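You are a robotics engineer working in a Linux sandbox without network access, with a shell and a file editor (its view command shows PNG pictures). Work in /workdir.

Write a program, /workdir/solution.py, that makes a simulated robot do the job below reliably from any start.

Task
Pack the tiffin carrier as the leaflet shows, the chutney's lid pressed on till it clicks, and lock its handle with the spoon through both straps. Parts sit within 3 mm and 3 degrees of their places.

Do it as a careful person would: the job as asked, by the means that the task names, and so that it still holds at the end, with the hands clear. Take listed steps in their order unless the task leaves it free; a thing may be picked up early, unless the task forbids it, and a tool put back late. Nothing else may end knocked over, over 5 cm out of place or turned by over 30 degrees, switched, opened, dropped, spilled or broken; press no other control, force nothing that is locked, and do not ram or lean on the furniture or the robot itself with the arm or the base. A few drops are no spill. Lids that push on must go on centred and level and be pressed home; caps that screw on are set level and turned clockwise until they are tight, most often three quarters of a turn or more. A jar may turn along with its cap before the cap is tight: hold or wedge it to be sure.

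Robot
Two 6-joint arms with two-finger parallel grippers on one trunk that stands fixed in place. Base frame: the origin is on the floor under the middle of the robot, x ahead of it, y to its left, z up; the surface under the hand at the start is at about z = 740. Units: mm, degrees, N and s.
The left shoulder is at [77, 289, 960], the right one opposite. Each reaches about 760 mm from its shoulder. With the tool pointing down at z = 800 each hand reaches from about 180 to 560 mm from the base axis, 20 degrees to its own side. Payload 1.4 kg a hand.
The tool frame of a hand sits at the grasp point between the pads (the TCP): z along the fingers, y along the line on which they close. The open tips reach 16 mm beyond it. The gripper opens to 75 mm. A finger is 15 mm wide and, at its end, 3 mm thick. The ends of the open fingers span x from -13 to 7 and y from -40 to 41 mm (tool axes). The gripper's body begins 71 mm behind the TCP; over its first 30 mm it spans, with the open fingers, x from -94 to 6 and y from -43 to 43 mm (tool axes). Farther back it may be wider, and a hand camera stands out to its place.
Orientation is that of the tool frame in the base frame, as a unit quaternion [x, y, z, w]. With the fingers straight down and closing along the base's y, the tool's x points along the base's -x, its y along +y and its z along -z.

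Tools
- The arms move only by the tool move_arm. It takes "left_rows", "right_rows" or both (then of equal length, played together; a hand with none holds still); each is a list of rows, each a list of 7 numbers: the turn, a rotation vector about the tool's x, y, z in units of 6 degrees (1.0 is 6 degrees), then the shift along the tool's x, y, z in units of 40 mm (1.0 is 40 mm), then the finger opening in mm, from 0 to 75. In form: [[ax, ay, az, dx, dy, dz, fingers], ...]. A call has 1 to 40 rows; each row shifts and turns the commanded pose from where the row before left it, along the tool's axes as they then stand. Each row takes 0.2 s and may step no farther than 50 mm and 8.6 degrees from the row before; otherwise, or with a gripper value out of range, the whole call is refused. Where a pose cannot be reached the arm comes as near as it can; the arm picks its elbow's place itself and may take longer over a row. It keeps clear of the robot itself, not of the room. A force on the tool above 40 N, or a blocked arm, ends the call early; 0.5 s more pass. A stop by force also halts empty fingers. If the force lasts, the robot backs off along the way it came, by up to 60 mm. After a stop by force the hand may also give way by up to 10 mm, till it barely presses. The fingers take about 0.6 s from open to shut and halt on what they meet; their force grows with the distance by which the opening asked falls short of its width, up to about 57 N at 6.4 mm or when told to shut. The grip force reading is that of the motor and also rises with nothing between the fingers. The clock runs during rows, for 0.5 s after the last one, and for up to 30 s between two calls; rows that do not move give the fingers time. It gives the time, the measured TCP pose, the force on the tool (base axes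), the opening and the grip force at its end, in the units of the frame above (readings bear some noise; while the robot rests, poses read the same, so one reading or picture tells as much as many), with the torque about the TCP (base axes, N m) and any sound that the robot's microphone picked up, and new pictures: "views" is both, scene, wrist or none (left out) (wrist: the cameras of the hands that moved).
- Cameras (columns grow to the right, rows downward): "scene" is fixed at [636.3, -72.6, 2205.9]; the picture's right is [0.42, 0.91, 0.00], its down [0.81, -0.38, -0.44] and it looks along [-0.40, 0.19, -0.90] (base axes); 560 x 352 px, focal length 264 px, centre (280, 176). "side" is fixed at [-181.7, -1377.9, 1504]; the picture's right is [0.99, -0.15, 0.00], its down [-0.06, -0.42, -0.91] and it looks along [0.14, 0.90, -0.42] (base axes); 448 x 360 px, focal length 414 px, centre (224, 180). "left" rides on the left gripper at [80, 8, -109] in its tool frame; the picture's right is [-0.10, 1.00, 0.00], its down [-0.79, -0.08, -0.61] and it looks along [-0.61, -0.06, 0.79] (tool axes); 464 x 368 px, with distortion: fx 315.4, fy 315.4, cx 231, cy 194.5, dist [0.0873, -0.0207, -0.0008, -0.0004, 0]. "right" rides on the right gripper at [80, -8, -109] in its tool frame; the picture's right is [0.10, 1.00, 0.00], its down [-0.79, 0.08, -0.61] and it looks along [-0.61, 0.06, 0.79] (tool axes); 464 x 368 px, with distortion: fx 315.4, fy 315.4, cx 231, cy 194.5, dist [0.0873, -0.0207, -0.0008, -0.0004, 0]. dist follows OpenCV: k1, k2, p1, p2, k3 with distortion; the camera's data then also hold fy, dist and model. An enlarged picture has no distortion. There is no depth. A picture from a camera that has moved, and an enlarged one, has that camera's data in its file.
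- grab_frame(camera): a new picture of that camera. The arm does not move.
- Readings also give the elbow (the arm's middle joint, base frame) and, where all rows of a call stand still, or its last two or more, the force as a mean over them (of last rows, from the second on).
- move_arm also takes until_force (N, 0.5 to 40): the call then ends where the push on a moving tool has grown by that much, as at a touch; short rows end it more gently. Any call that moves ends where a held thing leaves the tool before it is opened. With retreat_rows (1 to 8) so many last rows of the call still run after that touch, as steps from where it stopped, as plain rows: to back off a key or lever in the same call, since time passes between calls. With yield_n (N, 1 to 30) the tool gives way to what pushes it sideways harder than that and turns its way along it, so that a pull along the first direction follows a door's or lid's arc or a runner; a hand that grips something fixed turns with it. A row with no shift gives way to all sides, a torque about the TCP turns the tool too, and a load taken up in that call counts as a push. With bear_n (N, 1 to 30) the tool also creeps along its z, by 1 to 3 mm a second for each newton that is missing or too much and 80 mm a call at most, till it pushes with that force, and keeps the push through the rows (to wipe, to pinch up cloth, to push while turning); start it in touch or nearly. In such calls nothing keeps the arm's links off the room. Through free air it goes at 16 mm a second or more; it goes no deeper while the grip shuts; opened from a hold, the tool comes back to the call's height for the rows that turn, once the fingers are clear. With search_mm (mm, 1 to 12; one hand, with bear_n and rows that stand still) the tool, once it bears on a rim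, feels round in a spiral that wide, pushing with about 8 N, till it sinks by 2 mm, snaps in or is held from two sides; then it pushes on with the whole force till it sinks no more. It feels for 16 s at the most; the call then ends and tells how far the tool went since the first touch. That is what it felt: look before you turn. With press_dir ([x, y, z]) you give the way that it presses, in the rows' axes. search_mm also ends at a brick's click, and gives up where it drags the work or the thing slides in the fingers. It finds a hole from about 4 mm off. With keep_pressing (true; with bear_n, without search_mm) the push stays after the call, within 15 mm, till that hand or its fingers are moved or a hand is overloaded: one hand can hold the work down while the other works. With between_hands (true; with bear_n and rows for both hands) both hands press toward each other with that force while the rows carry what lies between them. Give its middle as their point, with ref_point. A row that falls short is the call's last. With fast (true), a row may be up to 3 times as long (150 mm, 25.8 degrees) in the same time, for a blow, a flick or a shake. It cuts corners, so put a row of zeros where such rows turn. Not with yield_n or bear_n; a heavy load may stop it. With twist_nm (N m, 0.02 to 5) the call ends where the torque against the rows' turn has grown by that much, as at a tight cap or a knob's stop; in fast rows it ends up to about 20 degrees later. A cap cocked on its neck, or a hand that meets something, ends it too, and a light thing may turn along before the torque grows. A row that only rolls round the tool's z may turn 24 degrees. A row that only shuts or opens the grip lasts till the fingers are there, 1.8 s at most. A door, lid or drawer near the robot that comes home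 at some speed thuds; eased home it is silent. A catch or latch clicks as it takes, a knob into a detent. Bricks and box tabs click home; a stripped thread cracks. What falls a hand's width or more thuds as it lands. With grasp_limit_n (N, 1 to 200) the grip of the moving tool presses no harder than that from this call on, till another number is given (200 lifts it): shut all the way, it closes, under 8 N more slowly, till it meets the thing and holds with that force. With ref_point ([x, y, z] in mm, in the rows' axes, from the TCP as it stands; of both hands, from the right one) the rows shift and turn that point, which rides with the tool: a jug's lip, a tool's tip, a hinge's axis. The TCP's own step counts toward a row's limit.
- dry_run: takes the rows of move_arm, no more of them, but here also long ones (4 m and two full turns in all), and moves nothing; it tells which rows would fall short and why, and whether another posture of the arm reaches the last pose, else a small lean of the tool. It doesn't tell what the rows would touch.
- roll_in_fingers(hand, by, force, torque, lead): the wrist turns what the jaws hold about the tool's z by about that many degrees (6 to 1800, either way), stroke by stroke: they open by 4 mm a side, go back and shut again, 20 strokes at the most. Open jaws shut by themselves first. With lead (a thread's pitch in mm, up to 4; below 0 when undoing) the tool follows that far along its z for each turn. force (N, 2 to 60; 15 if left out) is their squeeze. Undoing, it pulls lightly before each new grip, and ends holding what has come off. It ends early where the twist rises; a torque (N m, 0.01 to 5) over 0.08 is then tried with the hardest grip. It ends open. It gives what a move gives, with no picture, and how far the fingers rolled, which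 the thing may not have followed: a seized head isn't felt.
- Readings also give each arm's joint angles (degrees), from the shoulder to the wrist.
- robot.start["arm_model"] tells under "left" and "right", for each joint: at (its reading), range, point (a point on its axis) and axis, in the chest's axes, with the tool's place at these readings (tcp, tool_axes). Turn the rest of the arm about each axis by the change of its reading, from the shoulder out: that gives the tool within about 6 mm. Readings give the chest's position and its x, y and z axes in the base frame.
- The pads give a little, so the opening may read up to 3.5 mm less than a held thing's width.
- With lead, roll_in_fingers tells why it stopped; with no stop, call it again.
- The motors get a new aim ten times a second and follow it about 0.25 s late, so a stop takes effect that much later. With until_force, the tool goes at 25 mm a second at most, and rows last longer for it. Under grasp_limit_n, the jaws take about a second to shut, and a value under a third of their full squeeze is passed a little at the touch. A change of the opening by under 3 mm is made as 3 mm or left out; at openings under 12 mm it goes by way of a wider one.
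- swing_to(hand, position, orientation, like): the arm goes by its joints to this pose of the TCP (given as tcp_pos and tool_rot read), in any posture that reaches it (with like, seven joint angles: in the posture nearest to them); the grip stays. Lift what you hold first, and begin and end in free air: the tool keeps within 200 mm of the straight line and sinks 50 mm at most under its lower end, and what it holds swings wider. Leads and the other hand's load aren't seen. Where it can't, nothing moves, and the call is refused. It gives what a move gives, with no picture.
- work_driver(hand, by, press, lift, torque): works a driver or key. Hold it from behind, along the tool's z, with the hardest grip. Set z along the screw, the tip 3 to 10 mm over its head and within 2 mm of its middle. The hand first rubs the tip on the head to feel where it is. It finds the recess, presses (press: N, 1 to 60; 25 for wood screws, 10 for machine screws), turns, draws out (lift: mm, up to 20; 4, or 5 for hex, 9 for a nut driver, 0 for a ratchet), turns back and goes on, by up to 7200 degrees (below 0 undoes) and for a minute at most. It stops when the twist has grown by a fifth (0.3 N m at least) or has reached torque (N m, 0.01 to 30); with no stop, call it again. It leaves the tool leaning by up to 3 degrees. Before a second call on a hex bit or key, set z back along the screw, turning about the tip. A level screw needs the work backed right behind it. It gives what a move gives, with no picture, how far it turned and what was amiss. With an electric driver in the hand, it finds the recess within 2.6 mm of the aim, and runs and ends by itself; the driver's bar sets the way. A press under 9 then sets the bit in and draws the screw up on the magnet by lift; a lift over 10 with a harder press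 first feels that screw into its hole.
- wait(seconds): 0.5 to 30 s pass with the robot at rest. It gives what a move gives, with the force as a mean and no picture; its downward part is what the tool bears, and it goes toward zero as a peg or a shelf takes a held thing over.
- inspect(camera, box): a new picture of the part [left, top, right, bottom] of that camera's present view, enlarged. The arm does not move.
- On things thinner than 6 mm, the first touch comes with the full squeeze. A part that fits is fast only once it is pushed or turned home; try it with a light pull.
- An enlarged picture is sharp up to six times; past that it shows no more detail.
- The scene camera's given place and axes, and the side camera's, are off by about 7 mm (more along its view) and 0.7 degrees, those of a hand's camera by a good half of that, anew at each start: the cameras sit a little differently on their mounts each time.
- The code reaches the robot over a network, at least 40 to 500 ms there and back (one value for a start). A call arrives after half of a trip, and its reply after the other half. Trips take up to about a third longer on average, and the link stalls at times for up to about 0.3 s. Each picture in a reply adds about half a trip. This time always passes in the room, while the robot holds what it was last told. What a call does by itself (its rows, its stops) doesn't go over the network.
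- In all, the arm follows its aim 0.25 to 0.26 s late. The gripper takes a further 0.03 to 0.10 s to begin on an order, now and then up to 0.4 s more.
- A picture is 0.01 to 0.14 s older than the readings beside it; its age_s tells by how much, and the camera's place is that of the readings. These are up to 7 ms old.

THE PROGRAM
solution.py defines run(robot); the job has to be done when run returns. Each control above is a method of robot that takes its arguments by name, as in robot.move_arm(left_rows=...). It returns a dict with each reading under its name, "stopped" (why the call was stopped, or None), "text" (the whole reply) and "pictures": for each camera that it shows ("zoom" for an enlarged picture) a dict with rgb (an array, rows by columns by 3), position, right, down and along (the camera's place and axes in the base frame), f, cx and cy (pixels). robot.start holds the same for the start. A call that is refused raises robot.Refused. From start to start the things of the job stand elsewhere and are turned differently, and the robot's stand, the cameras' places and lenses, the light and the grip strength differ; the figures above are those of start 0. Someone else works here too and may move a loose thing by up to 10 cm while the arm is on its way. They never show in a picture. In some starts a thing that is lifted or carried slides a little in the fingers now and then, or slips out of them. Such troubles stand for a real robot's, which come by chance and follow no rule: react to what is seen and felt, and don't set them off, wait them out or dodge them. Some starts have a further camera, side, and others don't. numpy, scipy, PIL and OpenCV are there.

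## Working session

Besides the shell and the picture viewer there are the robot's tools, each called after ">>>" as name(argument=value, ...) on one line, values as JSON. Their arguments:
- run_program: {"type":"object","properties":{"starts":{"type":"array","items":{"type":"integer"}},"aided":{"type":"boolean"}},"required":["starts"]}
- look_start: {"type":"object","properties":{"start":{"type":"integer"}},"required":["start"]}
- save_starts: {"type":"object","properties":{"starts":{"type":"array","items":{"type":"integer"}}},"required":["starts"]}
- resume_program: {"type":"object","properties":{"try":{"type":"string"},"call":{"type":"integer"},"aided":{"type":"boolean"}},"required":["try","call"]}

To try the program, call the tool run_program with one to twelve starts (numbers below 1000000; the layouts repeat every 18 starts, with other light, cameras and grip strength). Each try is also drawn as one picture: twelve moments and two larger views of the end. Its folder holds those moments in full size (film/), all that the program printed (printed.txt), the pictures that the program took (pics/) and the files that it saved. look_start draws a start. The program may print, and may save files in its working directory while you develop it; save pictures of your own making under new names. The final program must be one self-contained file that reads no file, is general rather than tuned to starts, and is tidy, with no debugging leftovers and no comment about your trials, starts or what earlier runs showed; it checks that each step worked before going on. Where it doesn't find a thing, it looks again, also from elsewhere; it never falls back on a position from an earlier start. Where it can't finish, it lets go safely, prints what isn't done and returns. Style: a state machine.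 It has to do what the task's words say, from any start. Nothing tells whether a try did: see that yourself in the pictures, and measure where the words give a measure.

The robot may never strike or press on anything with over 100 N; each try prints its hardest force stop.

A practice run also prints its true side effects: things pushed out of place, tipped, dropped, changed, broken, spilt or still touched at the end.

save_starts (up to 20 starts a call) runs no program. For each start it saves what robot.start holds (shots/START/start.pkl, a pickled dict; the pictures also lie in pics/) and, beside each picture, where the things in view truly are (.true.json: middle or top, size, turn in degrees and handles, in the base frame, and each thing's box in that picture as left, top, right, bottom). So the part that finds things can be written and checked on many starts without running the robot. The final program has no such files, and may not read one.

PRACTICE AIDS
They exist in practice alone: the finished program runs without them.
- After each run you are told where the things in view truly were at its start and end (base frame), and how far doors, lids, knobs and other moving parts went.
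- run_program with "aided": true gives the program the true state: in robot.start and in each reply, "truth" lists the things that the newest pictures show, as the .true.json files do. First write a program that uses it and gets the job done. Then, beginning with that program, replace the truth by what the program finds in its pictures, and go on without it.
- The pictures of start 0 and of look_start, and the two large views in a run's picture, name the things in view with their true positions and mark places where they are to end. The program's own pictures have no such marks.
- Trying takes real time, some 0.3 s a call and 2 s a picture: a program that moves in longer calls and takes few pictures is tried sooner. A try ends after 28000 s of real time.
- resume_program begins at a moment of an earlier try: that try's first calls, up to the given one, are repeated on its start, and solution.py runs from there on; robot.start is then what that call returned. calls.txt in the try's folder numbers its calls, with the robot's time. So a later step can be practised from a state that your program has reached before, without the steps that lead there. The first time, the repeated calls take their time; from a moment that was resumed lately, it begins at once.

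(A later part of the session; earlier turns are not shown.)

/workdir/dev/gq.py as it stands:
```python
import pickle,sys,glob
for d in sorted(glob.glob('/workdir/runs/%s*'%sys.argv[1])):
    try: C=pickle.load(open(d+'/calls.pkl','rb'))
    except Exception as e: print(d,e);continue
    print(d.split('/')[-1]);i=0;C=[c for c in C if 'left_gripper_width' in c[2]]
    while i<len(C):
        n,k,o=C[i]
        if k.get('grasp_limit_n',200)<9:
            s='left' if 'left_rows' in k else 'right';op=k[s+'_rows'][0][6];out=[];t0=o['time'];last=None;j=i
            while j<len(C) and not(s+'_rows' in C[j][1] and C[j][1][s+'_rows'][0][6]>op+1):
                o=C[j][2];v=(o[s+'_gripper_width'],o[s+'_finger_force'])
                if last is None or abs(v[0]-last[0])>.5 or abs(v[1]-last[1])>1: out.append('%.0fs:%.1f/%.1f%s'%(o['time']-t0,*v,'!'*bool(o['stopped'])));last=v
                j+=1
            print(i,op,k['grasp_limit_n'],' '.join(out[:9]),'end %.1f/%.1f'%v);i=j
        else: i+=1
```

```bash
cd /workdir/dev; sed -e "s/if k.get('grasp_limit_n',200)<9:/if 'grasp_limit_n' in k and (k.get('left_rows') or k.get('right_rows'))[0][6] in (34.3,31.5) or ('grasp_limit_n' in k and (k.get('left_rows') or k.get('right_rows'))[0][6]==42 and C[i-1][2][('left' if 'left_rows' in k else 'right')+'_gripper_width']>47):/; s/>.5 or/>.2 or/" gq.py > gq2.py; for s in 25 26 27 28 30 32; do python3 gq2.py 044_start$s | cut -c1-130 | head -14; done
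```

```text
044_start25
115 34.3 200 0s:34.0/4.9! end 34.0/4.7
151 34.3 200 0s:34.4/4.0! end 34.4/3.7
190 34.3 200 0s:34.4/3.1 end 34.4/2.6
224 34.3 200 0s:34.8/3.2 end 34.8/3.8
316 42.0 200 0s:42.5/2.9 end 42.5/2.4
349 42.0 200 0s:42.9/5.4 end 42.9/5.5
381 42.0 200 0s:42.9/5.4 end 42.9/5.4
405 42.0 200 0s:43.3/6.2 15s:43.3/7.4 17s:43.3/6.1 end 43.3/6.7
434 42.0 200 0s:42.9/6.7 end 42.9/6.8
559 31.5 200 0s:30.7/8.2 end 30.7/7.6
595 31.5 200 0s:31.1/8.4 end 31.1/8.5
624 31.5 200 0s:32.2/3.9 end 32.2/3.8
044_start26
127 34.3 200 0s:32.6/4.5! 2s:34.4/0.7 end 34.4/0.7
177 34.3 200 0s:34.0/0.0 end 34.0/0.0
225 34.3 200 0s:34.4/3.1 end 34.4/2.4
253 34.3 200 0s:34.4/2.4 end 34.4/2.5
303 34.3 200 0s:34.4/1.6! end 34.4/2.1
358 34.3 200 0s:34.4/2.5 end 34.4/2.9
385 42.0 200 0s:42.2/0.0 14s:34.4/2.8 18s:41.4/0.1 end 41.4/0.2
402 42.0 200 0s:41.4/0.1 end 41.4/0.0
412 42.0 200 0s:41.4/0.0 19s:32.6/4.1! 32s:41.4/0.0 end 41.4/0.0
440 42.0 200 0s:41.4/0.1 13s:32.6/4.8! 15s:31.8/6.2 16s:32.6/4.9 22s:32.6/3.7 24s:41.8/0.1 end 41.8/0.1
472 34.3 200 0s:34.4/0.1! end 34.4/0.7
517 34.3 200 0s:34.4/1.8! end 34.4/2.2
553 34.3 200 0s:34.4/2.0! 48s:34.4/0.8 49s:34.4/1.9 end 34.4/1.7
044_start27
104 34.3 200 0s:34.4/2.5 end 34.4/2.6
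127 42.0 200 0s:42.2/0.1 18s:34.4/2.2! 27s:42.5/0.1 end 42.5/0.2
168 34.3 200 0s:34.8/2.6 end 34.8/3.0
210 34.3 200 0s:34.4/3.5! end 34.4/3.2
268 34.3 200 0s:34.4/1.8! end 34.4/1.2
344 34.3 200 0s:34.4/3.1 end 34.4/3.3
386 34.3 200 0s:34.4/2.2 14s:34.4/3.5 25s:34.4/2.4 end 34.4/2.5
469 42.0 200 0s:43.3/6.3 end 43.3/6.3
503 42.0 200 0s:43.3/6.6 end 43.3/5.9
540 42.0 200 0s:42.5/4.1 end 42.5/3.2
666 31.5 200 0s:31.1/6.9 end 31.1/7.0
694 31.5 200 0s:30.7/7.0 end 30.7/7.4
719 31.5 200 0s:30.7/6.4 end 30.7/6.4
044_start28
116 34.3 200 0s:33.0/6.7! end 33.0/6.9
151 34.3 200 0s:34.5/2.5 49s:34.5/3.6 end 34.5/3.2
188 34.3 200 0s:34.5/0.3! 2s:34.8/0.8 end 34.8/0.8
243 34.3 200 0s:34.5/3.7 end 34.5/3.6
304 34.3 200 0s:34.3/1.9! end 34.3/2.0
390 42.0 200 0s:42.2/0.1! end 42.2/0.1
437 42.0 200 0s:42.2/0.1! end 42.2/0.1
486 42.0 200 0s:41.6/8.4! end 41.6/8.2
565 42.0 200 0s:42.9/8.2 end 42.9/7.8
598 42.0 200 0s:42.2/2.4 end 42.2/1.4
647 42.0 200 0s:41.4/8.1! end 41.4/7.4
694 42.0 200 0s:42.5/11.7 2s:42.5/10.1 end 42.5/11.0
044_start30
128 34.3 200 0s:34.6/3.9 21s:34.6/2.8 22s:34.6/3.9 end 34.6/3.2
175 34.3 200 0s:34.2/0.0! end 34.4/1.0
224 34.3 200 0s:34.6/2.7 end 34.6/2.7
263 42.0 200 0s:42.0/0.0 17s:34.2/1.0! 21s:42.2/0.0 end 42.2/0.0
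283 42.0 200 0s:42.0/0.2 end 42.0/0.1
315 42.0 200 0s:42.0/0.2 end 42.0/0.0
333 42.0 200 0s:42.0/0.1 21s:34.6/2.7 22s:34.4/2.2 27s:34.6/2.8 30s:34.4/3.1 36s:34.6/3.1 42s:34.4/2.8 46s:34.6/2.5 53s:34.4/2.5 e
369 42.0 200 0s:42.0/0.2 30s:34.6/2.9! 41s:42.6/0.1 end 42.6/0.0
512 34.3 200 0s:33.4/5.2! end 33.4/5.4
546 34.3 200 0s:34.8/3.4 end 34.6/3.2
590 34.3 200 0s:34.6/3.4 end 34.6/3.5
044_start32
115 34.3 200 0s:34.6/3.3 end 34.6/3.4
147 42.0 200 0s:41.6/0.1 17s:33.7/5.4! 35s:41.6/0.1 end 41.6/0.0
188 34.3 200 0s:34.6/0.0! end 34.6/0.3
236 34.3 200 0s:33.0/4.1! end 33.0/4.1
358 34.3 200 0s:34.6/3.8 end 34.6/3.7
396 34.3 200 0s:34.0/3.6! 2s:34.0/4.7 61s:34.0/3.6 68s:34.0/4.7 69s:34.0/3.6 end 34.0/3.6
504 42.0 200 0s:42.9/6.4 end 42.9/6.3
549 42.0 200 0s:42.6/3.2 end 42.6/3.4
570 42.0 200 0s:42.9/4.9 end 42.9/5.3
609 42.0 200 0s:42.2/2.7 end 42.2/3.1
715 31.5 200 0s:30.4/5.8 end 30.4/6.0
751 31.5 200 0s:30.4/6.6 16s:30.4/5.4 34s:30.4/6.6 end 30.4/6.5
```

```bash
cd /workdir/dev; export OMP_NUM_THREADS=1 OPENBLAS_NUM_THREADS=1; python3 sf.py 045_start47 F43 F45 F51 F65 F66 F86 F88 F90 -c4 -g0 2>&1 | tail -3; cat sf.py | head -40
```

```text
"""sf.py RUN F3 F5 12 ... [-cN] : shows fits (overlay) and plain views"""
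from dv import *
run=sys.argv[1];arms,V=load(run);F=fits(run);ims=[];lab=[];cols=3;k=1.2;gam=.7
for a in sys.argv[2:]:
    if a[:2]=='-c': cols=int(a[2:])
    elif a[:2]=='-k': k=float(a[2:])
    elif a[:2]=='-g': gam=float(a[2:])
for a in sys.argv[2:]:
    if a[0]=='F':
        f=F[int(a[1:])]
        for n in f['views']: ims.append(overlay(V[n],shape_of(f),f['pose'],k,[Thing(ALLSH[s],p) for s,p in f['others'] if s in ALLSH]));lab.append(f'{a} v{n}')
    elif a[0]!='-': ims.append(cv2.resize(V[int(a)].rgb,None,fx=k,fy=k,interpolation=cv2.INTER_CUBIC));lab.append(a)
show(ims,min(cols,len(ims)),labels=lab,gamma=gam)
```

```bash
cd /workdir/dev; export OMP_NUM_THREADS=1 OPENBLAS_NUM_THREADS=1; python3 sf.py 045_start47 77 87 88 93 103 104 121 122 -c4 -k0.8 2>&1 | tail -3
```

```text
(no output)
```

View /workdir/dev/m1.png

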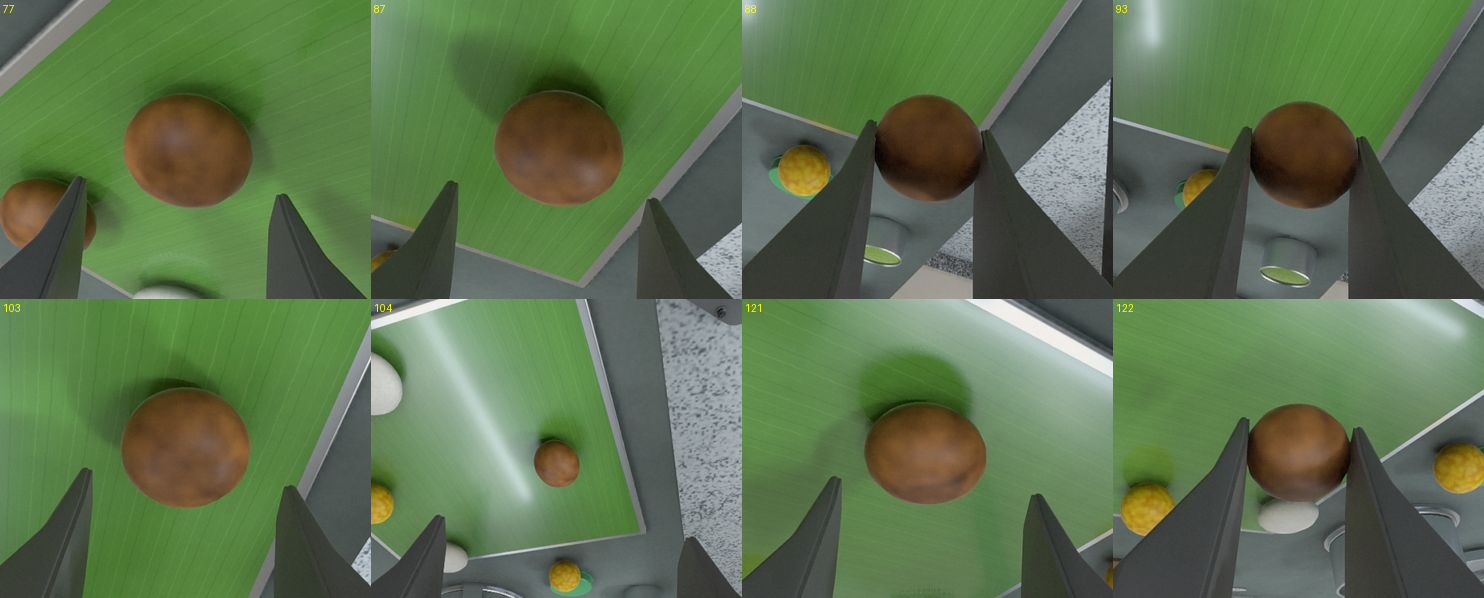

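```bash
cd /workdir; awk '$1>=880 && $1<=897' runs/045_start35/trace.txt | cut -c1-140; echo; awk '$1>=126 && $1<=138' runs/045_start36/trace.txt | cut -c1-140; echo; awk '$1>=268 && $1<=290' runs/045_start48/trace.txt | cut -c1-140;  echo; awk '$1>=175 && $1<=186' runs/045_start46/trace.txt | cut -c1-140; echo;  awk '$1>=680 && $1<=716' runs/045_start48/trace.txt | cut -c1-140
```

```text
880 settle l [613 466.6 781.3] [0.2 -0.3 1.2 -0.3 0 -0.3] F [-1.2 -1 0.5]
884 settle l [613 466.6 781.3] [-0.2 0.3 0.4 -0.2 -0.1 -0.] F [4.8 1.5 -1.4]
885 fingers l (8, 200) 16.7 49.1
887 settle l [605.5 456 815.5] [1.2 1 1 -0.1 -0.2 0.1] F [6 1.9 -2.]
888 settle l [602 446 842.] [0.3 -0.3 -1.2 0 0.2 0.2] F [0.7 0 -2.5]
889 F211 handle [190] [603.7 451.1 799.3] d [-0.2 -0.3 -0.3 0 0.1 -0.] sup 0.96 seen 0.25 [0.2 0.1 0.4 0.2 0.4 0.1]
889 -- sight 160 449
892 F212 lid [191] [422.5 86.3 869.] d [0.6 -0.9 -0.6 0 0 0.] sup 0.93 seen 0.41 [0.2 0.5 0.4 0 0 0.]
892 F213 frame [191] [420.5 86.2 739.8] d [-0.7 0.4 0 0 0 0.1] sup 0.91 seen 0.44 [0.1 0.1 0 0 0 0.1]
892 -- bring 161 449
895 F214 handle [192] [420.8 86.6 920.7] d [-0.6 0 0.1 0.1 0.8 -0.5] sup 0.59 seen 0.24 [0.2 0.1 0.3 0.3 0.3 0.1]
895 F215 handle [192] [423.1 84.6 920.4] d [1.7 -2 -0.2 0 -2 0.6] sup 0.71 seen 0.26 [0.3 0.1 0.5 0.3 0.5 0.2]
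895 F216 handle [192] [423.5 85 916.6] d [2.1 -1.6 -4 -2 -3.7 0.3] sup 0.98 seen 0.27 [0.2 0.1 0.7 0.2 0.7 0.2]
895 !! Setback: the handle has slid in the fingers
895 -- recover 161 449
896 fingers l (8.0, 200) 16.7 48.3

126 settle l [383.8 378.6 784.3] [0.1 0.1 0.4 0.1 0.4 0.3] F [-0.9 0.6 -1.6]
126 settle l [383.8 378.6 784.3] [0.1 0.1 0.4 0.1 0.4 0.3] F [-0.9 0.6 -1.6]
127 fingers l (0, 200) 2.3 57.2
129 settle l [377.7 381.9 822.9] [1.2 -0.8 1.9 -0.4 0 0.2] F [2.8 -0.1 -2.5]
130 settle l [375.1 385.9 848.4] [-1.1 0.3 0.1 0 0 0.1] F [-1.5 -1.6 -2.8]
131 F6 tin [56] [415.5 428 804.] d [-0.3 0.3 0.7 0.1 -0.7 0.1] sup 0.99 seen 0.33 [0.2 0.1 0.3 0.2 0.2 0.]
131 -- sight 47 443
133 F7 frame [57] [399.2 44.7 739.3] d [-0.9 -1.3 0.2 0 0 0.1] sup 0.98 seen 0.58 [0.3 0.4 0.6 0 0 0.2]
133 F8 frame [57] [399.2 44.7 739.3] d [0 0 0 0 0 0.1] sup 0.98 seen 0.58 [0.2 0.2 0 0 0 0.2]
133 -- bring 48 443
136 F9 tin [58] [398.5 46.1 919.9] d [0 -0.1 0.1 0.2 0 0.] sup 0.44 seen 0.33 [0.2 0.1 0.3 0.1 0.2 0.]
136 F10 tin [58] [397.6 50.7 913.5] d [-0.9 4.5 -6.3 6.1 0.7 -0.3] sup 1.00 seen 0.36 [0.2 0.1 0.4 0.2 0.1 0.]
136 !! Setback: the tin has slid in the fingers
136 -- recover 48 443
137 fingers l (0.0, 200) 1.5 56.8
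138 settle l [340.9 52.1 964.2] [-0.6 1.7 0.1 0.3 0.2 0.2] F [-1.6 1 -1.5]

268 settle r [414.6 -160.8 805.5] [1.4 0.1 -0.4 0 -0.2 0.1] F [2.4 0.1 -1.4]
270 settle r [405.4 -162.6 829.5] [0.1 0.3 0.4 -0.1 -0.2 -0.] F [-1.1 -0.8 -1.8]
271 F40 paddu [78] [411.9 -161.9 808.] d [0 0 0.2 0 0 0.] sup 0.88 seen 0.66 [0.3 0 0.4 0 0 0.]
271 -- sight 70 443
273 F41 tin [79] [490 10 745.4] d [0.3 -1.4 2.2 0 0 -0.] sup 0.88 seen 0.56 [0.2 0.2 0.3 0 0 0.]
273 -- bring 71 443
276 !! Setback: the paddu has slipped out of the fingers
276 -- recover 71 443
277 fingers r (30.0, 3) 30.7 6.8
278 fingers r (42,) 41.8 0.2
279 settle r [503.6 33 835.6] [-1.4 -0.9 -0.2 -0.1 0.2 0.1] F [-6.1 -4.2 -0.2]
281 fingers r (75,) 74.8 0.0
281 -- choose 71 443
281 -- search 71 443
287 F42 paddu [82, 81, 83] [505.2 36.9 748.5] d [-4.7 1.1 -1.9 0 0 0.] sup 1.00 seen 1.84 [0.2 0.1 0.2 0 0 0.]
287 F43 paddu [82, 81, 83] [505.2 36.9 748.4] d [-1.7 4.1 6.4 0 0 0.] sup 1.00 seen 1.84 [0.2 0.1 0.2 0 0 0.]
287 -- choose 76 443
289 == NUDGE 3 paddu r 40,25,10 40,25,10 m0.0 
290 fingers r (42,) 41.8 0.2

175 fingers l (75,) 74.5 0.1
175 -- choose 50 450
175 -- search 50 450
181 F14 paddu [62, 61, 63] [405.7 119.1 747.4] d [-1.9 -1.4 0.1 0 0 -0.] sup 0.99 seen 1.84 [0.1 0.2 0.2 0 0 0.]
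181 F15 paddu [62, 61, 63] [405.7 119.1 747.4] d [-4.9 4.5 5.4 0 0 -0.] sup 0.99 seen 1.84 [0.1 0.2 0.2 0 0 0.]
181 -- choose 55 450
183 == NUDGE 1 paddu l -10,-10,5 -10,-10,5 m0.0 
184 fingers l (42,) 41.5 0.1

680 settle r [481 -19.3 842.1] [-0.7 -0.3 0.2 0 -0.1 -0.] F [-2 -1.9 -2.]
681 settle r [480.3 -19.7 869.1] [-1.1 -0.5 -2.3 -0.3 0.2 -0.] F [-4.2 -3.9 -0.9]
683 fingers r (75,) 75.1 0.1
683 -- choose 123 443
683 -- check 123 443
687 F128 tin [141] [488.7 10.7 785.7] d [-0.5 1 0 0 0 -0.] sup 0.98 seen 0.79 [0.2 0.1 0.3 0 0 0.]
687 F129 tin [142] [488.5 11.3 784.4] d [-0.1 0.6 -1.3 0 0 -0.] sup 0.94 seen 0.71 [0.1 0.2 0.3 0 0 0.]
687 F130 idli [141, 142] [481.4 -15.4 790.8] d [0.5 0.3 0.2 0 0 -0.] sup 0.96 seen 1.25 [0.1 0.1 0.3 0 0 0.]
687 F131 idli [141, 142] [463.9 29.6 789.3] d [-3.3 -4.3 -0.5 0 0 0.] sup 0.47 seen 1.73 [0.2 0.3 0.5 0 0 0.]
687 F132 idli [141, 142] [463.6 29.4 789.6] d [-3.6 -4.4 -0.2 0 0 0.] sup 0.48 seen 1.77 [0.2 0.3 0.5 0 0 0.]
687 !! Setback: the idli is not where it was
687 -- recover 126 443
687 -- choose 126 443
687 -- search 126 443
693 F133 idli [143, 144, 145] [497.9 42.1 790.6] d [-3.3 1.2 0 0 0 -0.] sup 0.94 seen 1.22 [0.1 0.2 0.3 0 0 0.]
693 F134 idli [143, 145, 144] [520 164.5 794.6] d [3.8 -5.5 3.9 0 0 0.] sup 0.53 seen 1.33 [0.3 0.3 0.3 0 0 0.]
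693 -- choose 131 443
693 -- check 131 443
697 F135 tin [146] [489 10.1 785.8] d [0.4 -0.6 0.1 0 0 -0.] sup 0.89 seen 0.73 [0.2 0.1 0.3 0 0 0.]
697 F136 tin [147] [487.2 8.9 783.7] d [-1.8 -1.2 -2.1 0 0 -0.] sup 0.96 seen 0.68 [0.1 0.3 0.3 0 0 0.]
697 F137 idli [146, 147] [481 -15.8 790.9] d [-0.8 0.2 0 0 0 -0.] sup 0.84 seen 1.50 [0.1 0.1 0.2 0 0 0.]
697 F138 idli [146, 147] [481 -15.8 790.9] d [-0.8 0.2 0 0 0 -0.] sup 0.84 seen 1.50 [0.1 0.1 0.2 0 0 0.]
697 == PLACED [-0.9 1.3 0.1] t0.0 [6]
697 -- choose 134 443
699 !! Setback: the idli is not where it was
699 -- recover 135 443
699 -- choose 135 443
699 -- search 135 443
705 F139 idli [148, 149, 150] [497.5 41.1 790.7] d [-1.9 1.4 -0.1 0 0 -0.] sup 0.90 seen 1.30 [0.2 0.2 0.2 0 0 0.]
705 F140 idli [148, 150, 149] [511.2 65.8 751.7] d [-0.2 -9.9 9.7 0 0 -0.] sup 0.54 seen 1.12 [0.3 0.7 0.6 0 0 0.]
705 F141 idli [148, 149, 150] [615.4 -34.1 790.1] d [-1 -1.8 -0.7 0 0 -0.] sup 0.58 seen 1.44 [0.3 0.3 0.3 0 0 0.]
705 F142 idli [150, 149, 148] [482.9 178.5 793.1] d [1.6 -2.2 2.3 0 0 -0.] sup 0.25 seen 1.84 [0.5 0.4 0.6 0 0 0.]
705 F143 idli [148, 149, 150] [587.8 156.4 743.4] d [-4.6 -0.3 1.4 0 0 -0.] sup 0.47 seen 1.16 [0.5 0.6 0.7 0 0 0.]
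705 F144 idli [148, 149, 150] [524.9 168.4 739.1] d [-4.5 -6.2 -2.9 0 0 0.] sup 0.35 seen 1.69 [0.3 0.3 0.4 0 0 0.]
705 -- choose 139 443
707 !! Setback: the idli is not where it was
707 -- recover 140 443
707 -- choose 140 443
707 -- search 140 443
713 F145 idli [151, 152, 153] [497.8 41.8 790.3] d [-0.8 -0.4 -0.5 0 0 0.] sup 0.88 seen 1.70 [0.2 0.2 0.2 0 0 0.]
713 F146 idli [151, 152, 153] [500 61.5 746.1] d [-1.6 -10.6 4.1 0 0 -0.] sup 0.66 seen 0.64 [0.3 0.4 0.4 0 0 0.]
713 F147 idli [151, 152, 153] [624.1 46.9 788.8] d [2.5 1.8 -2 0 0 -0.] sup 0.57 seen 1.08 [0.5 0.3 0.3 0 0 0.]
713 F148 idli [152, 151, 153] [470.9 123.4 799.1] d [-9.7 -2.8 8.3 0 0 -0.] sup 0.45 seen 2.59 [0.2 0.2 0.3 0 0 0.]
713 -- choose 145 443
715 !! Setback: the idli is not where it was
715 -- recover 145 443
715 -- review 145 443
```

```bash
cd /workdir; awk '$1>=555 && $1<=687' runs/045_start48/trace.txt | grep -v settle | cut -c1-140; awk '$1>=716' runs/045_start48/trace.txt | grep '==\|!!\|sup 0.[89]\|sup 1' | grep -v ' tin\| lid\|laddu\|chutney\|handle\|spoon' | cut -c1-120 | head -40; cd dev; export OMP_NUM_THREADS=1 OPENBLAS_NUM_THREADS=1; python3 sf.py 045_start50 94 95 96 -c3 -k1 ; cp m1.png m2.png; python3 sf.py 045_start48 130 131 136 137 141 142 143 144 -c4 -k0.8
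```

```text
555 F101 idli [122] [471 30.6 853.6] d [-0.2 0.3 0.1 0 0 -0.] sup 1.00 seen 0.66 [0.2 0 0.3 0 0 0.]
555 -- lower 108 443
566 F102 tin [123] [491.1 11.1 785.7] d [0.2 1.9 1.1 0 0 0.] sup 0.97 seen 0.22 [0.1 0.1 0.2 0 0 0.]
568 -- release 108 443
569 fingers l (48,) 48.1 0.1
573 fingers l (75,) 75.1 0.1
573 -- choose 108 443
573 -- check 108 443
577 F103 tin [124] [491 9.9 785.3] d [-0.1 -1.2 -0.4 0 0 -0.] sup 0.99 seen 0.77 [0.2 0.1 0.3 0 0 0.]
577 F104 tin [125] [491.4 10.8 785.6] d [0.4 0.9 0.3 0 0 -0.] sup 0.96 seen 0.75 [0.2 0.1 0.2 0 0 0.]
577 F105 idli [124, 125] [470.6 32.9 789.5] d [0.2 0.1 -0.8 0 0 0.] sup 0.97 seen 1.41 [0.2 0.1 0.2 0 0 0.]
577 == PLACED [0.1 0.5 -0.8] t0.0 
577 -- choose 111 443
578 == MOVE 7 idli r 10,10,0 55,10,0 m-0.2 RELAY
579 fingers r (56,) 56.0 0.0
581 F106 idli [126] [502.5 -230.4 744.9] d [0 -0.3 0.7 0 0 0.] sup 1.00 seen 1.00 [0.3 0.1 0.5 0 0 0.]
583 F107 idli [127] [502.2 -230.4 745.4] d [-0.3 0 0.5 0 0 0.] sup 1.00 seen 1.00 [0.4 0.1 0.5 0 0 0.]
586 fingers r (36, 3) 43.8 4.3
590 F108 idli [128] [494 -231.3 811.] d [-0.7 -0.1 0.7 0 0 0.] sup 1.00 seen 0.67 [0.3 0 0.4 0 0 0.]
590 -- bring 113 443
592 F109 idli [129] [288.1 19.4 796.4] d [-0.1 -0.1 0.1 0 0 0.] sup 0.93 seen 0.69 [0.2 0 0.3 0 0 0.]
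592 -- lower 113 443
601 -- release 113 443
602 fingers r (48,) 47.8 0.1
605 fingers r (75,) 74.8 0.1
605 -- choose 113 443
606 == MOVE 7 idli l -65,35,0 -67,35,0 m-12.6 
607 fingers l (56,) 56.0 0.0
609 F110 idli [130] [291.6 19.7 740.9] d [1 -1.9 0.9 0 0 0.] sup 0.83 seen 1.00 [0.3 0.6 0.4 0 0 0.]
609 F111 idli [130] [290.9 21.6 742.1] d [0.3 0 2.1 0 0 0.] sup 0.86 seen 1.00 [0.3 0.8 0.6 0 0 0.]
611 F112 idli [131] [290.6 21 742.3] d [-1 1.3 1.5 0 0 0.] sup 0.88 seen 1.00 [0.3 0.6 0.3 0 0 0.]
616 fingers l (36, 3) 42.0 9.8
620 F113 idli [132] [280.7 42.3 801.1] d [-0.3 0.6 0.5 0 0 -0.] sup 0.77 seen 0.67 [0.3 0 0.4 0 0 0.]
620 F114 idli [132] [280.2 43.4 801.5] d [-0.8 1.6 0.8 0 0 -0.] sup 0.81 seen 0.67 [0.4 0 0.6 0 0 0.]
620 F115 idli [132] [278 48.1 803.] d [-3 6.4 2.3 0 0 0.] sup 0.95 seen 0.61 [0.4 0 0.6 0 0 0.]
620 -- sight 114 443
622 F116 tin [133] [491.4 10 785.] d [0.4 0 -0.3 0 0 -0.] sup 0.92 seen 0.63 [0.2 0.3 0.2 0 0 0.]
622 -- bring 115 443
625 F117 idli [134] [482.1 -18.5 854.4] d [0.1 -0.2 0.9 0 0 0.] sup 0.74 seen 0.66 [0.2 0 0.3 0 0 0.]
625 F118 idli [134] [480.4 -14.3 855.4] d [-1.7 4 2 0 0 0.] sup 0.98 seen 0.64 [0.4 0 0.6 0 0 0.]
625 -- lower 115 443
629 F119 tin [135] [491.4 10.4 784.9] d [-0.1 0.4 -0.1 0 0 -0.] sup 0.91 seen 0.56 [0.1 0.3 0.4 0 0 0.]
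629 F120 tin [136] [491.9 9.8 785.4] d [0.5 -0.2 0.4 0 0 -0.] sup 0.96 seen 0.67 [0.5 0.1 0.3 0 0 0.]
629 F121 idli [135, 136] [481.5 -16.1 854.9] d [-0.4 2.4 1.3 0 0 -0.] sup 0.95 seen 1.22 [0.1 0.1 0.1 0 0 0.]
640 -- release 118 443
641 fingers l (48,) 47.6 0.0
645 fingers l (75,) 74.5 0.1
645 -- choose 119 443
645 -- check 119 443
649 F122 tin [137] [489.2 9.7 785.7] d [-2.2 -0.3 0.7 0 0 -0.] sup 0.93 seen 0.75 [0.2 0.1 0.3 0 0 0.]
649 F123 tin [138] [489.1 11.1 784.3] d [-0.1 1.4 -1.3 0 0 -0.] sup 0.92 seen 0.67 [0.1 0.2 0.3 0 0 0.]
649 F124 idli [137, 138] [482.7 -15.5 790.2] d [2.2 2.1 -0.5 0 0 -0.] sup 0.99 seen 1.41 [0.1 0.1 0.2 0 0 0.]
649 F125 idli [137, 138] [467.7 32.8 789.8] d [-1.1 0.3 -0.1 0 0 0.] sup 0.96 seen 1.59 [0.1 0.1 0.2 0 0 0.]
649 !! OFF [-1.3 3 -0.5] t0.0 
649 -- choose 122 443
651 == NUDGE 7 idli r 83,10,-4 83,10,-4 m0.0 
652 fingers r (48,) 47.8 0.0
655 F126 idli [139] [483.4 -15.4 790.1] d [0.8 0.1 -0.1 0 0 0.] sup 1.00 seen 0.48 [0.1 0.4 0.6 0 0 0.]
658 F127 idli [140] [482.9 -15.6 790.] d [-0.5 -0.2 -0.1 0 0 0.] sup 0.96 seen 0.44 [0.1 0.6 0.6 0 0 0.]
664 fingers r (36, 3) 44.1 1.9
678 -- release 123 443
679 fingers r (48,) 48.1 0.1
683 fingers r (75,) 75.1 0.1
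683 -- choose 123 443
683 -- check 123 443
687 F128 tin [141] [488.7 10.7 785.7] d [-0.5 1 0 0 0 -0.] sup 0.98 seen 0.79 [0.2 0.1 0.3 0 0 0.]
687 F129 tin [142] [488.5 11.3 784.4] d [-0.1 0.6 -1.3 0 0 -0.] sup 0.94 seen 0.71 [0.1 0.2 0.3 0 0 0.]
687 F130 idli [141, 142] [481.4 -15.4 790.8] d [0.5 0.3 0.2 0 0 -0.] sup 0.96 seen 1.25 [0.1 0.1 0.3 0 0 0.]
687 F131 idli [141, 142] [463.9 29.6 789.3] d [-3.3 -4.3 -0.5 0 0 0.] sup 0.47 seen 1.73 [0.2 0.3 0.5 0 0 0.]
687 F132 idli [141, 142] [463.6 29.4 789.6] d [-3.6 -4.4 -0.2 0 0 0.] sup 0.48 seen 1.77 [0.2 0.3 0.5 0 0 0.]
687 !! Setback: the idli is not where it was
687 -- recover 126 443
687 -- choose 126 443
687 -- search 126 443
768 F158 idli [171, 173, 169, 174, 176, 167] [517.2 -392.2 742.4] d [0 1.2 -0.2 0 0 0.] sup 0.96 seen 6.00 [0.4 0.3 0.5 
774 F160 idli [181, 182, 180] [500.2 44.3 784.3] d [-1.7 7.4 -6.5 0 0 0.] sup 0.81 seen 1.75 [0.2 0.2 0.3 0 0 0.]
848 F173 idli [215, 216, 217] [492.4 60 747.4] d [-3.7 -9.1 5.4 0 0 -0.] sup 0.90 seen 0.31 [0.8 0.8 1.2 0 0 0.]
848 F174 idli [215, 216, 217] [497.4 41.7 790.3] d [1.3 -0.4 -0.5 0 0 0.] sup 0.96 seen 1.80 [0.2 0.2 0.2 0 0 0.]
850 !! Setback: the idli is not where it was
856 F179 idli [218, 219, 220] [497.1 41.8 790.4] d [-1.3 2 -0.4 0 0 0.] sup 0.94 seen 1.61 [0.2 0.2 0.2 0 0 0.]
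858 !! Setback: the idli is not where it was
864 F185 idli [221, 223, 222] [497.4 41.9 789.8] d [2.2 -1 -1 0 0 -0.] sup 0.96 seen 1.16 [0.2 0.2 0.2 0 0 0.]
866 !! Setback: the idli is not where it was
920 F197 idli [249, 241, 245, 239, 240, 242] [517.5 -392.8 741.4] d [0.3 -0.6 -1 0 0 0.] sup 0.96 seen 6.00 [0.4 0.4 0.6
926 F200 idli [250, 251, 252] [497.2 42.1 790.8] d [1.7 -0.8 0 0 0 0.] sup 0.92 seen 1.39 [0.2 0.2 0.2 0 0 0.]
928 !! Setback: the idli is not where it was
```

View /workdir/dev/m1.png

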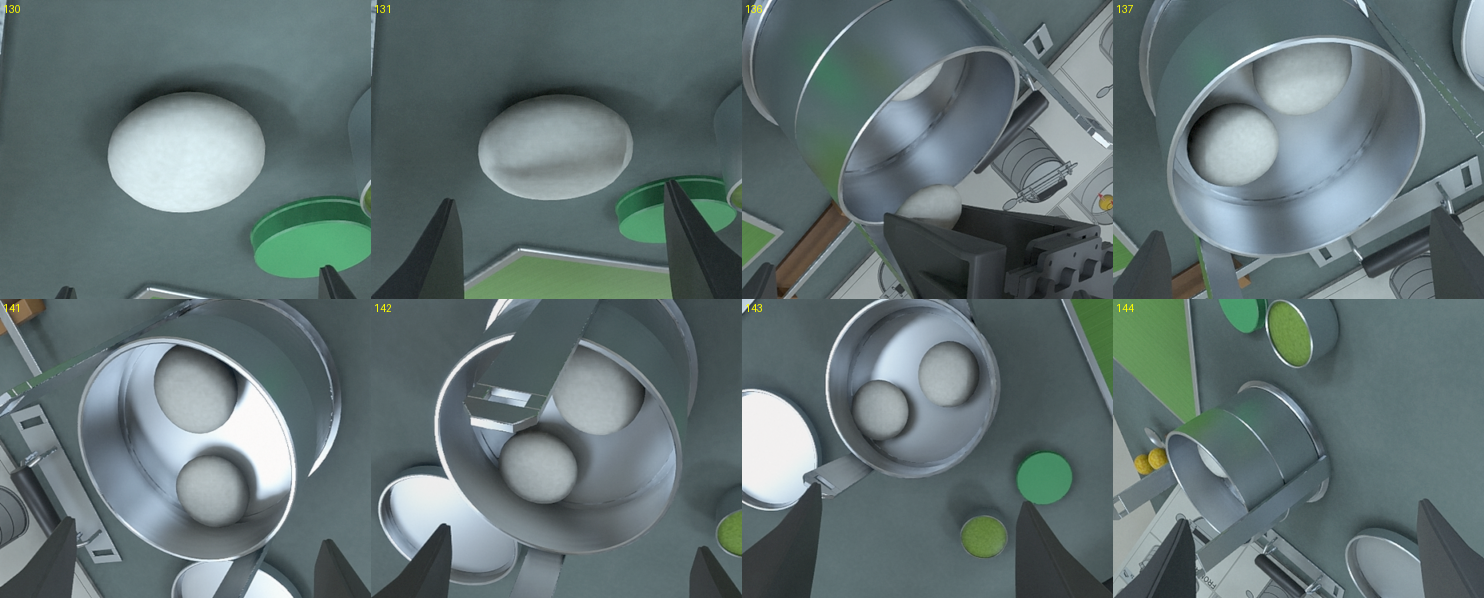

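View /workdir/dev/m2.png

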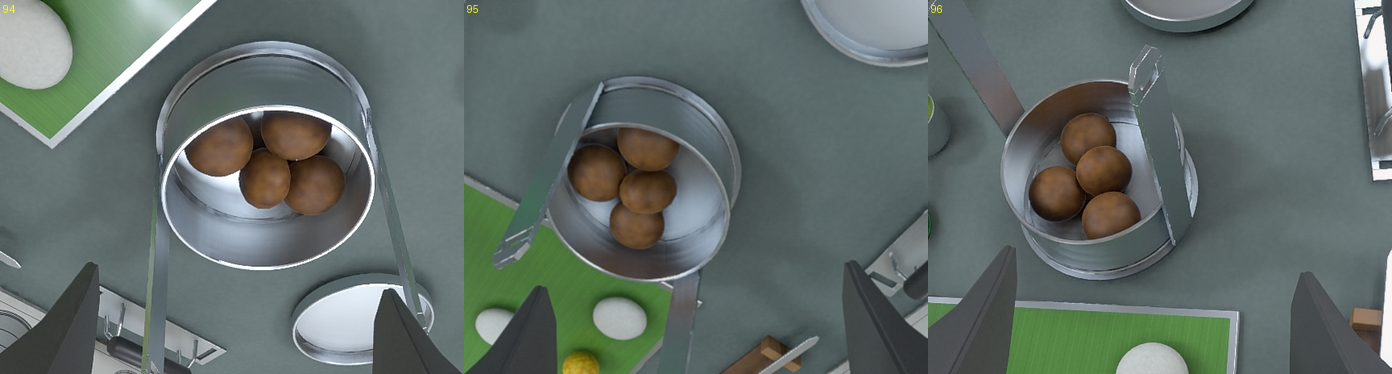

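```bash
cd /workdir; sed -n 70,232p src/i_plan.py; awk '$1>=651 && $1<=683' runs/045_start48/trace.txt | grep settle | cut -c1-140
```

```text
    def __init__(self, room):
        self.room, self.failed = room, []

    def merits(self, arm, tools, opening, back, without):
        """How good poses of the hand are, from 0 downward: clear, within reach, and not shutting the other arm in."""
        flat, merits = tools.reshape(-1, 4, 4), np.full(tools.shape[:-2], NO_WAY)
        q = arm.joints_for(np.array([flat, shift(*back) @ flat]), rounds=2)
        margins = arm.chain.margin(q).min(0)
        tips = transform(flat, finger_corners(opening)[:, 0].reshape(-1, 3))[..., 2].min(1)
        index = np.flatnonzero((margins > 0.5) & (tips > TABLE_Z - 2.5))
        if len(index):
            bulk = hand_points(opening)
            lowest = transform(flat[index], bulk[bulk[:, 2] < -30])[..., 2].min(1) - TABLE_Z
            gaps = np.min([self.room.clearance(flat[index], opening, without), lowest - 10,
                           self.room.elbow_room(arm, q[0, index], opening) - 15], axis=0)
            crowding = np.maximum(0, 230 - length((flat[index, :3, 3] + back - arm.twin.chain.points[0])[:, :2]))
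            scraping = np.maximum(0, TABLE_Z - tips[index])
            costs = 12 * np.exp(-gaps / 2.5) + 3 * np.exp(-margins[index] / 2) + crowding / 8 + 0.8 * scraping
            merits.flat[index] = np.where(gaps > -MOST_BRUSH, -costs, NO_WAY)
        for failed in self.failed:
            merits -= 4 * np.exp(-np.sum(((tools - failed) / [0.7, 0.7, 0.7, 25]) ** 2, (-2, -1)))
        return merits

    def way_out(self, arm, tool, opening, first, without, held=None):
        """Poses that lead from free air to a pose of the hand, ending with a first step backward."""
        raised = shift(*first) @ tool
        needed = min(4.5, self.room.clearance(tool[None], opening, without)[0] - 0.7)
        if self.room.clearance(pose(at=np.outer(np.linspace(0, 1, 13), first)) @ tool, opening, without).min() < needed:
            return None
        homeward = unit((arm.chain.points[0] - tool[:3, 3]) * [1, 1, 0])
        for way in (EZ, -tool[:3, 2], unit(EZ + 0.5 * homeward), unit(EZ + tool[:3, 0]), unit(EZ + 2 * homeward)):
            tools = pose(at=np.outer(np.arange(0, 180, 6), way)) @ raised
            gaps = self.room.clearance(tools, opening, without, held, 20)
            q = arm.joints_for(tools)
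            passable = (gaps > needed) & (arm.chain.margin(q) > 0) & (self.room.elbow_room(arm, q, opening, held) > 12)
            gaps = np.minimum(gaps, self.room.clearance(tools, 75, without, most=20))
            free = np.flatnonzero(np.logical_and.accumulate(passable) & (gaps > 16))
            if len(free):
                return [tools[free[0]]] * bool(free[0]) + [raised, tool]
        return None

    def way_to(self, arm, tools, costs, opening, back, without=None):
        """The merit of the best of some poses of the hand, and the way there, if any."""
        merits = self.merits(arm, tools, opening, back, without) - costs
        held = arm.held and Thing(arm.held.shape, arm.grasp)
        for i in np.argsort(-merits, axis=None)[:30]:
            way = merits.flat[i] > NO_WAY and self.way_out(arm, tools.reshape(-1, 4, 4)[i], opening, back, without, held)
            if way:
                return merits.flat[i], way
        return NO_WAY, None

    def onward(self, arm, place):
        """A way to a place for the thing in a hand, held as it is."""
        shape = arm.held.shape
        tools = turned(shape, place, 5) @ inverse(arm.grasp)
        return self.way_to(arm, tools, 0, arm.grip.release, self.room.way_off(shape, place))[1]

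    def way_for_either(self, tools, costs, opening, back, thing):
        """The better arm for one of some poses on a thing, and its way there."""
        options = [(*self.way_to(arm, tools, costs, opening, back, thing), arm) for arm in self.room.arms]
        _, way, arm = max(options, key=lambda option: option[0])
        return arm, way

    def pressing(self, thing):
        """An arm and a way, if any, that bring a corner of the shut fingertips onto the middle of a thing's top."""
        angles = grid(np.arange(0, 360, 10), np.arange(-20, 31, 5))
        corners = np.outer(np.sign(angles[:, 1]), 5 * EX) + FINGER[0, 0] * EZ
        tools = pose(hand_rotation(*angles.T), transform(thing.pose, thing.shape.top * EZ)) @ pose(at=-corners)
        return self.way_for_either(tools, (angles[:, 1] / 20) ** 2, 0, 30 * EZ, thing)

    def nudging(self, thing):
        """A move, if any, that takes hold of a thing in a tin; higher up than usual where there is little room."""
        grip, rises = GRIPS[thing.shape], np.array([1, 3.5])[:, None, None]
        tools = pose(at=rises[..., None] * EZ) @ turned(thing.shape, thing.pose, 10) @ grip.grasps[:, None]
        slant = 1 - unit(transform(tools, self.room.arms[0].mount[:3, 3]) - tools[..., :3, 3])[..., 2]
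        arm, way = self.way_for_either(tools, grip.costs[:, None] + 0.6 * rises + 4 * slant, grip.release, LIFT, thing)
        return way and Move(arm, thing, grip, grip.release, inverse(thing.pose) @ way[-1], way, way, 0)

    def placings(self, arm, things, grip, place, back):
        """Merits and poses of the hand with one of the things at a place, by grasp and heading."""
        gone = things[0] if len(things) == 1 else None
        tools = turned(things[0].shape, place, 5) @ grip.grasps[:, None]
        return self.merits(arm, tools, grip.release, back, gone) - grip.costs[:, None], tools

    def takings(self, arm, thing, grip, at, wanted, opening):
        """Merits and poses of the hand on a thing that stands somewhere, for the wanted grasps."""
        tools = turned(thing.shape, at, 10) @ grip.grasps[:, None]
        merits = np.full(tools.shape[:2], NO_WAY)
        merits[wanted] = self.merits(arm, tools[wanted], opening, 60 * EZ, thing)
        return merits, tools

    def move(self, arm, thing, grip, placings, back, snug):
        """The best way for an arm to bring a thing to its place, if any. Snug fingers open no wider than they must."""
        (placing, at_place), opening = placings, grip.release if snug else grip.approach
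        taking, at_thing = self.takings(arm, thing, grip, thing.pose, placing.max(1) > NO_WAY, opening + 4 * (not snug))
        for _ in range(40):
            totals = taking.max(1) + placing.max(1)
            i = totals.argmax()
            if totals[i] <= NO_WAY:
                break
            j, k = taking[i].argmax(), placing[i].argmax()
            backward = 65 * unit(EZ - 2 * at_thing[i, j, :3, 2])
            if self.room.on_carrier(thing.pose):
                backward = self.room.way_off(thing.shape, thing.pose)
            held = Thing(thing.shape, inverse(grip.grasps[i]))
            to_thing = self.way_out(arm, at_thing[i, j], opening, backward, thing, held if snug else None)
            to_place = self.way_out(arm, at_place[i, k], grip.release, back, thing, held)
            if to_thing and to_place:
                return Move(arm, thing, grip, opening, grip.grasps[i], to_thing, to_place, totals[i] - 3 * snug)
            (placing if to_thing else taking)[i, k if to_thing else j] = NO_WAY
        return None

    def best_move(self, things, grip, placings, back):
        moves, roomy = [], max(merits.max() for merits, _ in placings.values()) - 5
        for snug in (True,) if self.room.on_carrier(things[0].pose) else (False, True):
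            moves += filter(None, [self.move(arm, thing, grip, placings[arm], back, snug) for arm in placings for thing in things])
            if any(move.merit > roomy for move in moves):
                break
        return max(moves, key=lambda move: move.merit, default=None)

    def plan(self, things, place, may_relay):
        """A move of one of the things to the place or, where that is much better, to a bare spot
        from which a hand can take it there. Also tells which of the two it is."""
        shape = things[0].shape
        grip, relay_grip, back = GRIPS[shape], RELAY_GRIPS[shape], self.room.way_off(shape, place)
        placings = {arm: self.placings(arm, things, grip, place, back) for arm in self.room.arms}
        direct = self.best_move(things, grip, placings, back)
        best, to_beat = direct, direct.merit + 2 if direct else NO_WAY
        if not may_relay or max(merits.max() for merits, _ in placings.values()) <= to_beat:
            return direct, True
        second = max(placings, key=lambda arm: placings[arm][0].max())
        onward = placings[second][0].max(1)
        for spot in self.relay_spots(things, second):
            resting = shift(z=-SPOON_FALLS * (shape is SPOON)) @ spot
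            taking = self.takings(second, things[0], grip, resting, onward > onward.max() - 2, grip.approach + 4)[0]
            rest = (taking.max(1) + onward).max()
            if rest > to_beat:
                at_spot = {arm: self.placings(arm, things, relay_grip, spot, LIFT) for arm in placings}
                move = self.best_move(things, relay_grip, at_spot, LIFT)
                if move and move.merit + rest > to_beat:
                    best, to_beat = move, move.merit + rest + 1
        return best, best is direct

    def relay_spots(self, things, second):
        """Bare spots that lie well for the arm nearest to the things and for a second arm."""
        shape, (spots, flat) = things[0].shape, self.room.bare
        first = min(self.room.arms, key=lambda arm: min(length(t.middle - arm.chain.points[0]) for t in things))
        free = np.minimum(flat + 12, gap_to(self.room.things, spots + 8 * EZ, 200))
        room = free - (shape.radius if shape in ROUND else 30)
        reaches = [length((spots - arm.chain.points[0])[:, :2]) for arm in (first, second)]
        costs = np.abs(reaches[0] - 400) ** 2 + 1.5 * np.abs(reaches[1] - 360) ** 2 - 200 * np.minimum(room, 60)
        costs[(room < 18) | (edge_risk(spots) > 2)] = np.inf
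        for _ in range(10):
            if np.isfinite(costs.min()):
                spot = spots[costs.argmin()]
                costs[length(spots - spot) < 55] = np.inf
                for yaw in [0] if shape in ROUND else range(0, 360 if shape is SPOON else 180, 30):
                    at = upright(spot + (SPOON_RESTS + SPOON_FALLS) * (shape is SPOON) * EZ, yaw)
                    footprint = transform(at, thinned(shape.skin, 60))[:, None, :2]
                    if (free - length(footprint - spots[:, :2])).max(1).min() > 16:
                        yield at


657 settle r [482.3 -18.7 844.1] [0.5 -0.1 -1.8 0.1 0 0.2] F [-5 -2.7 -0.7]
660 settle r [482.3 -18.9 828.2] [0.6 0.2 1.5 0.1 -0.2 -0.] F [-5.5 -4 0.8]
662 settle r [481.8 -18.9 814.1] [1 0.1 0.9 0.2 -0.2 0.] F [4.8 3.1 -1.5]
663 settle r [481.8 -18.9 814.1] [0.2 -0.1 -0.3 0.1 0 0.1] F [-9.3 -7.3 -0.3]
678 settle r [479.2 -20.5 816.2] [1.1 0.8 -1.1 0.2 -0.1 -0.] F [6.3 4.5 -0.5]
680 settle r [481 -19.3 842.1] [-0.7 -0.3 0.2 0 -0.1 -0.] F [-2 -1.9 -2.]
681 settle r [480.3 -19.7 869.1] [-1.1 -0.5 -2.3 -0.3 0.2 -0.] F [-4.2 -3.9 -0.9]
```

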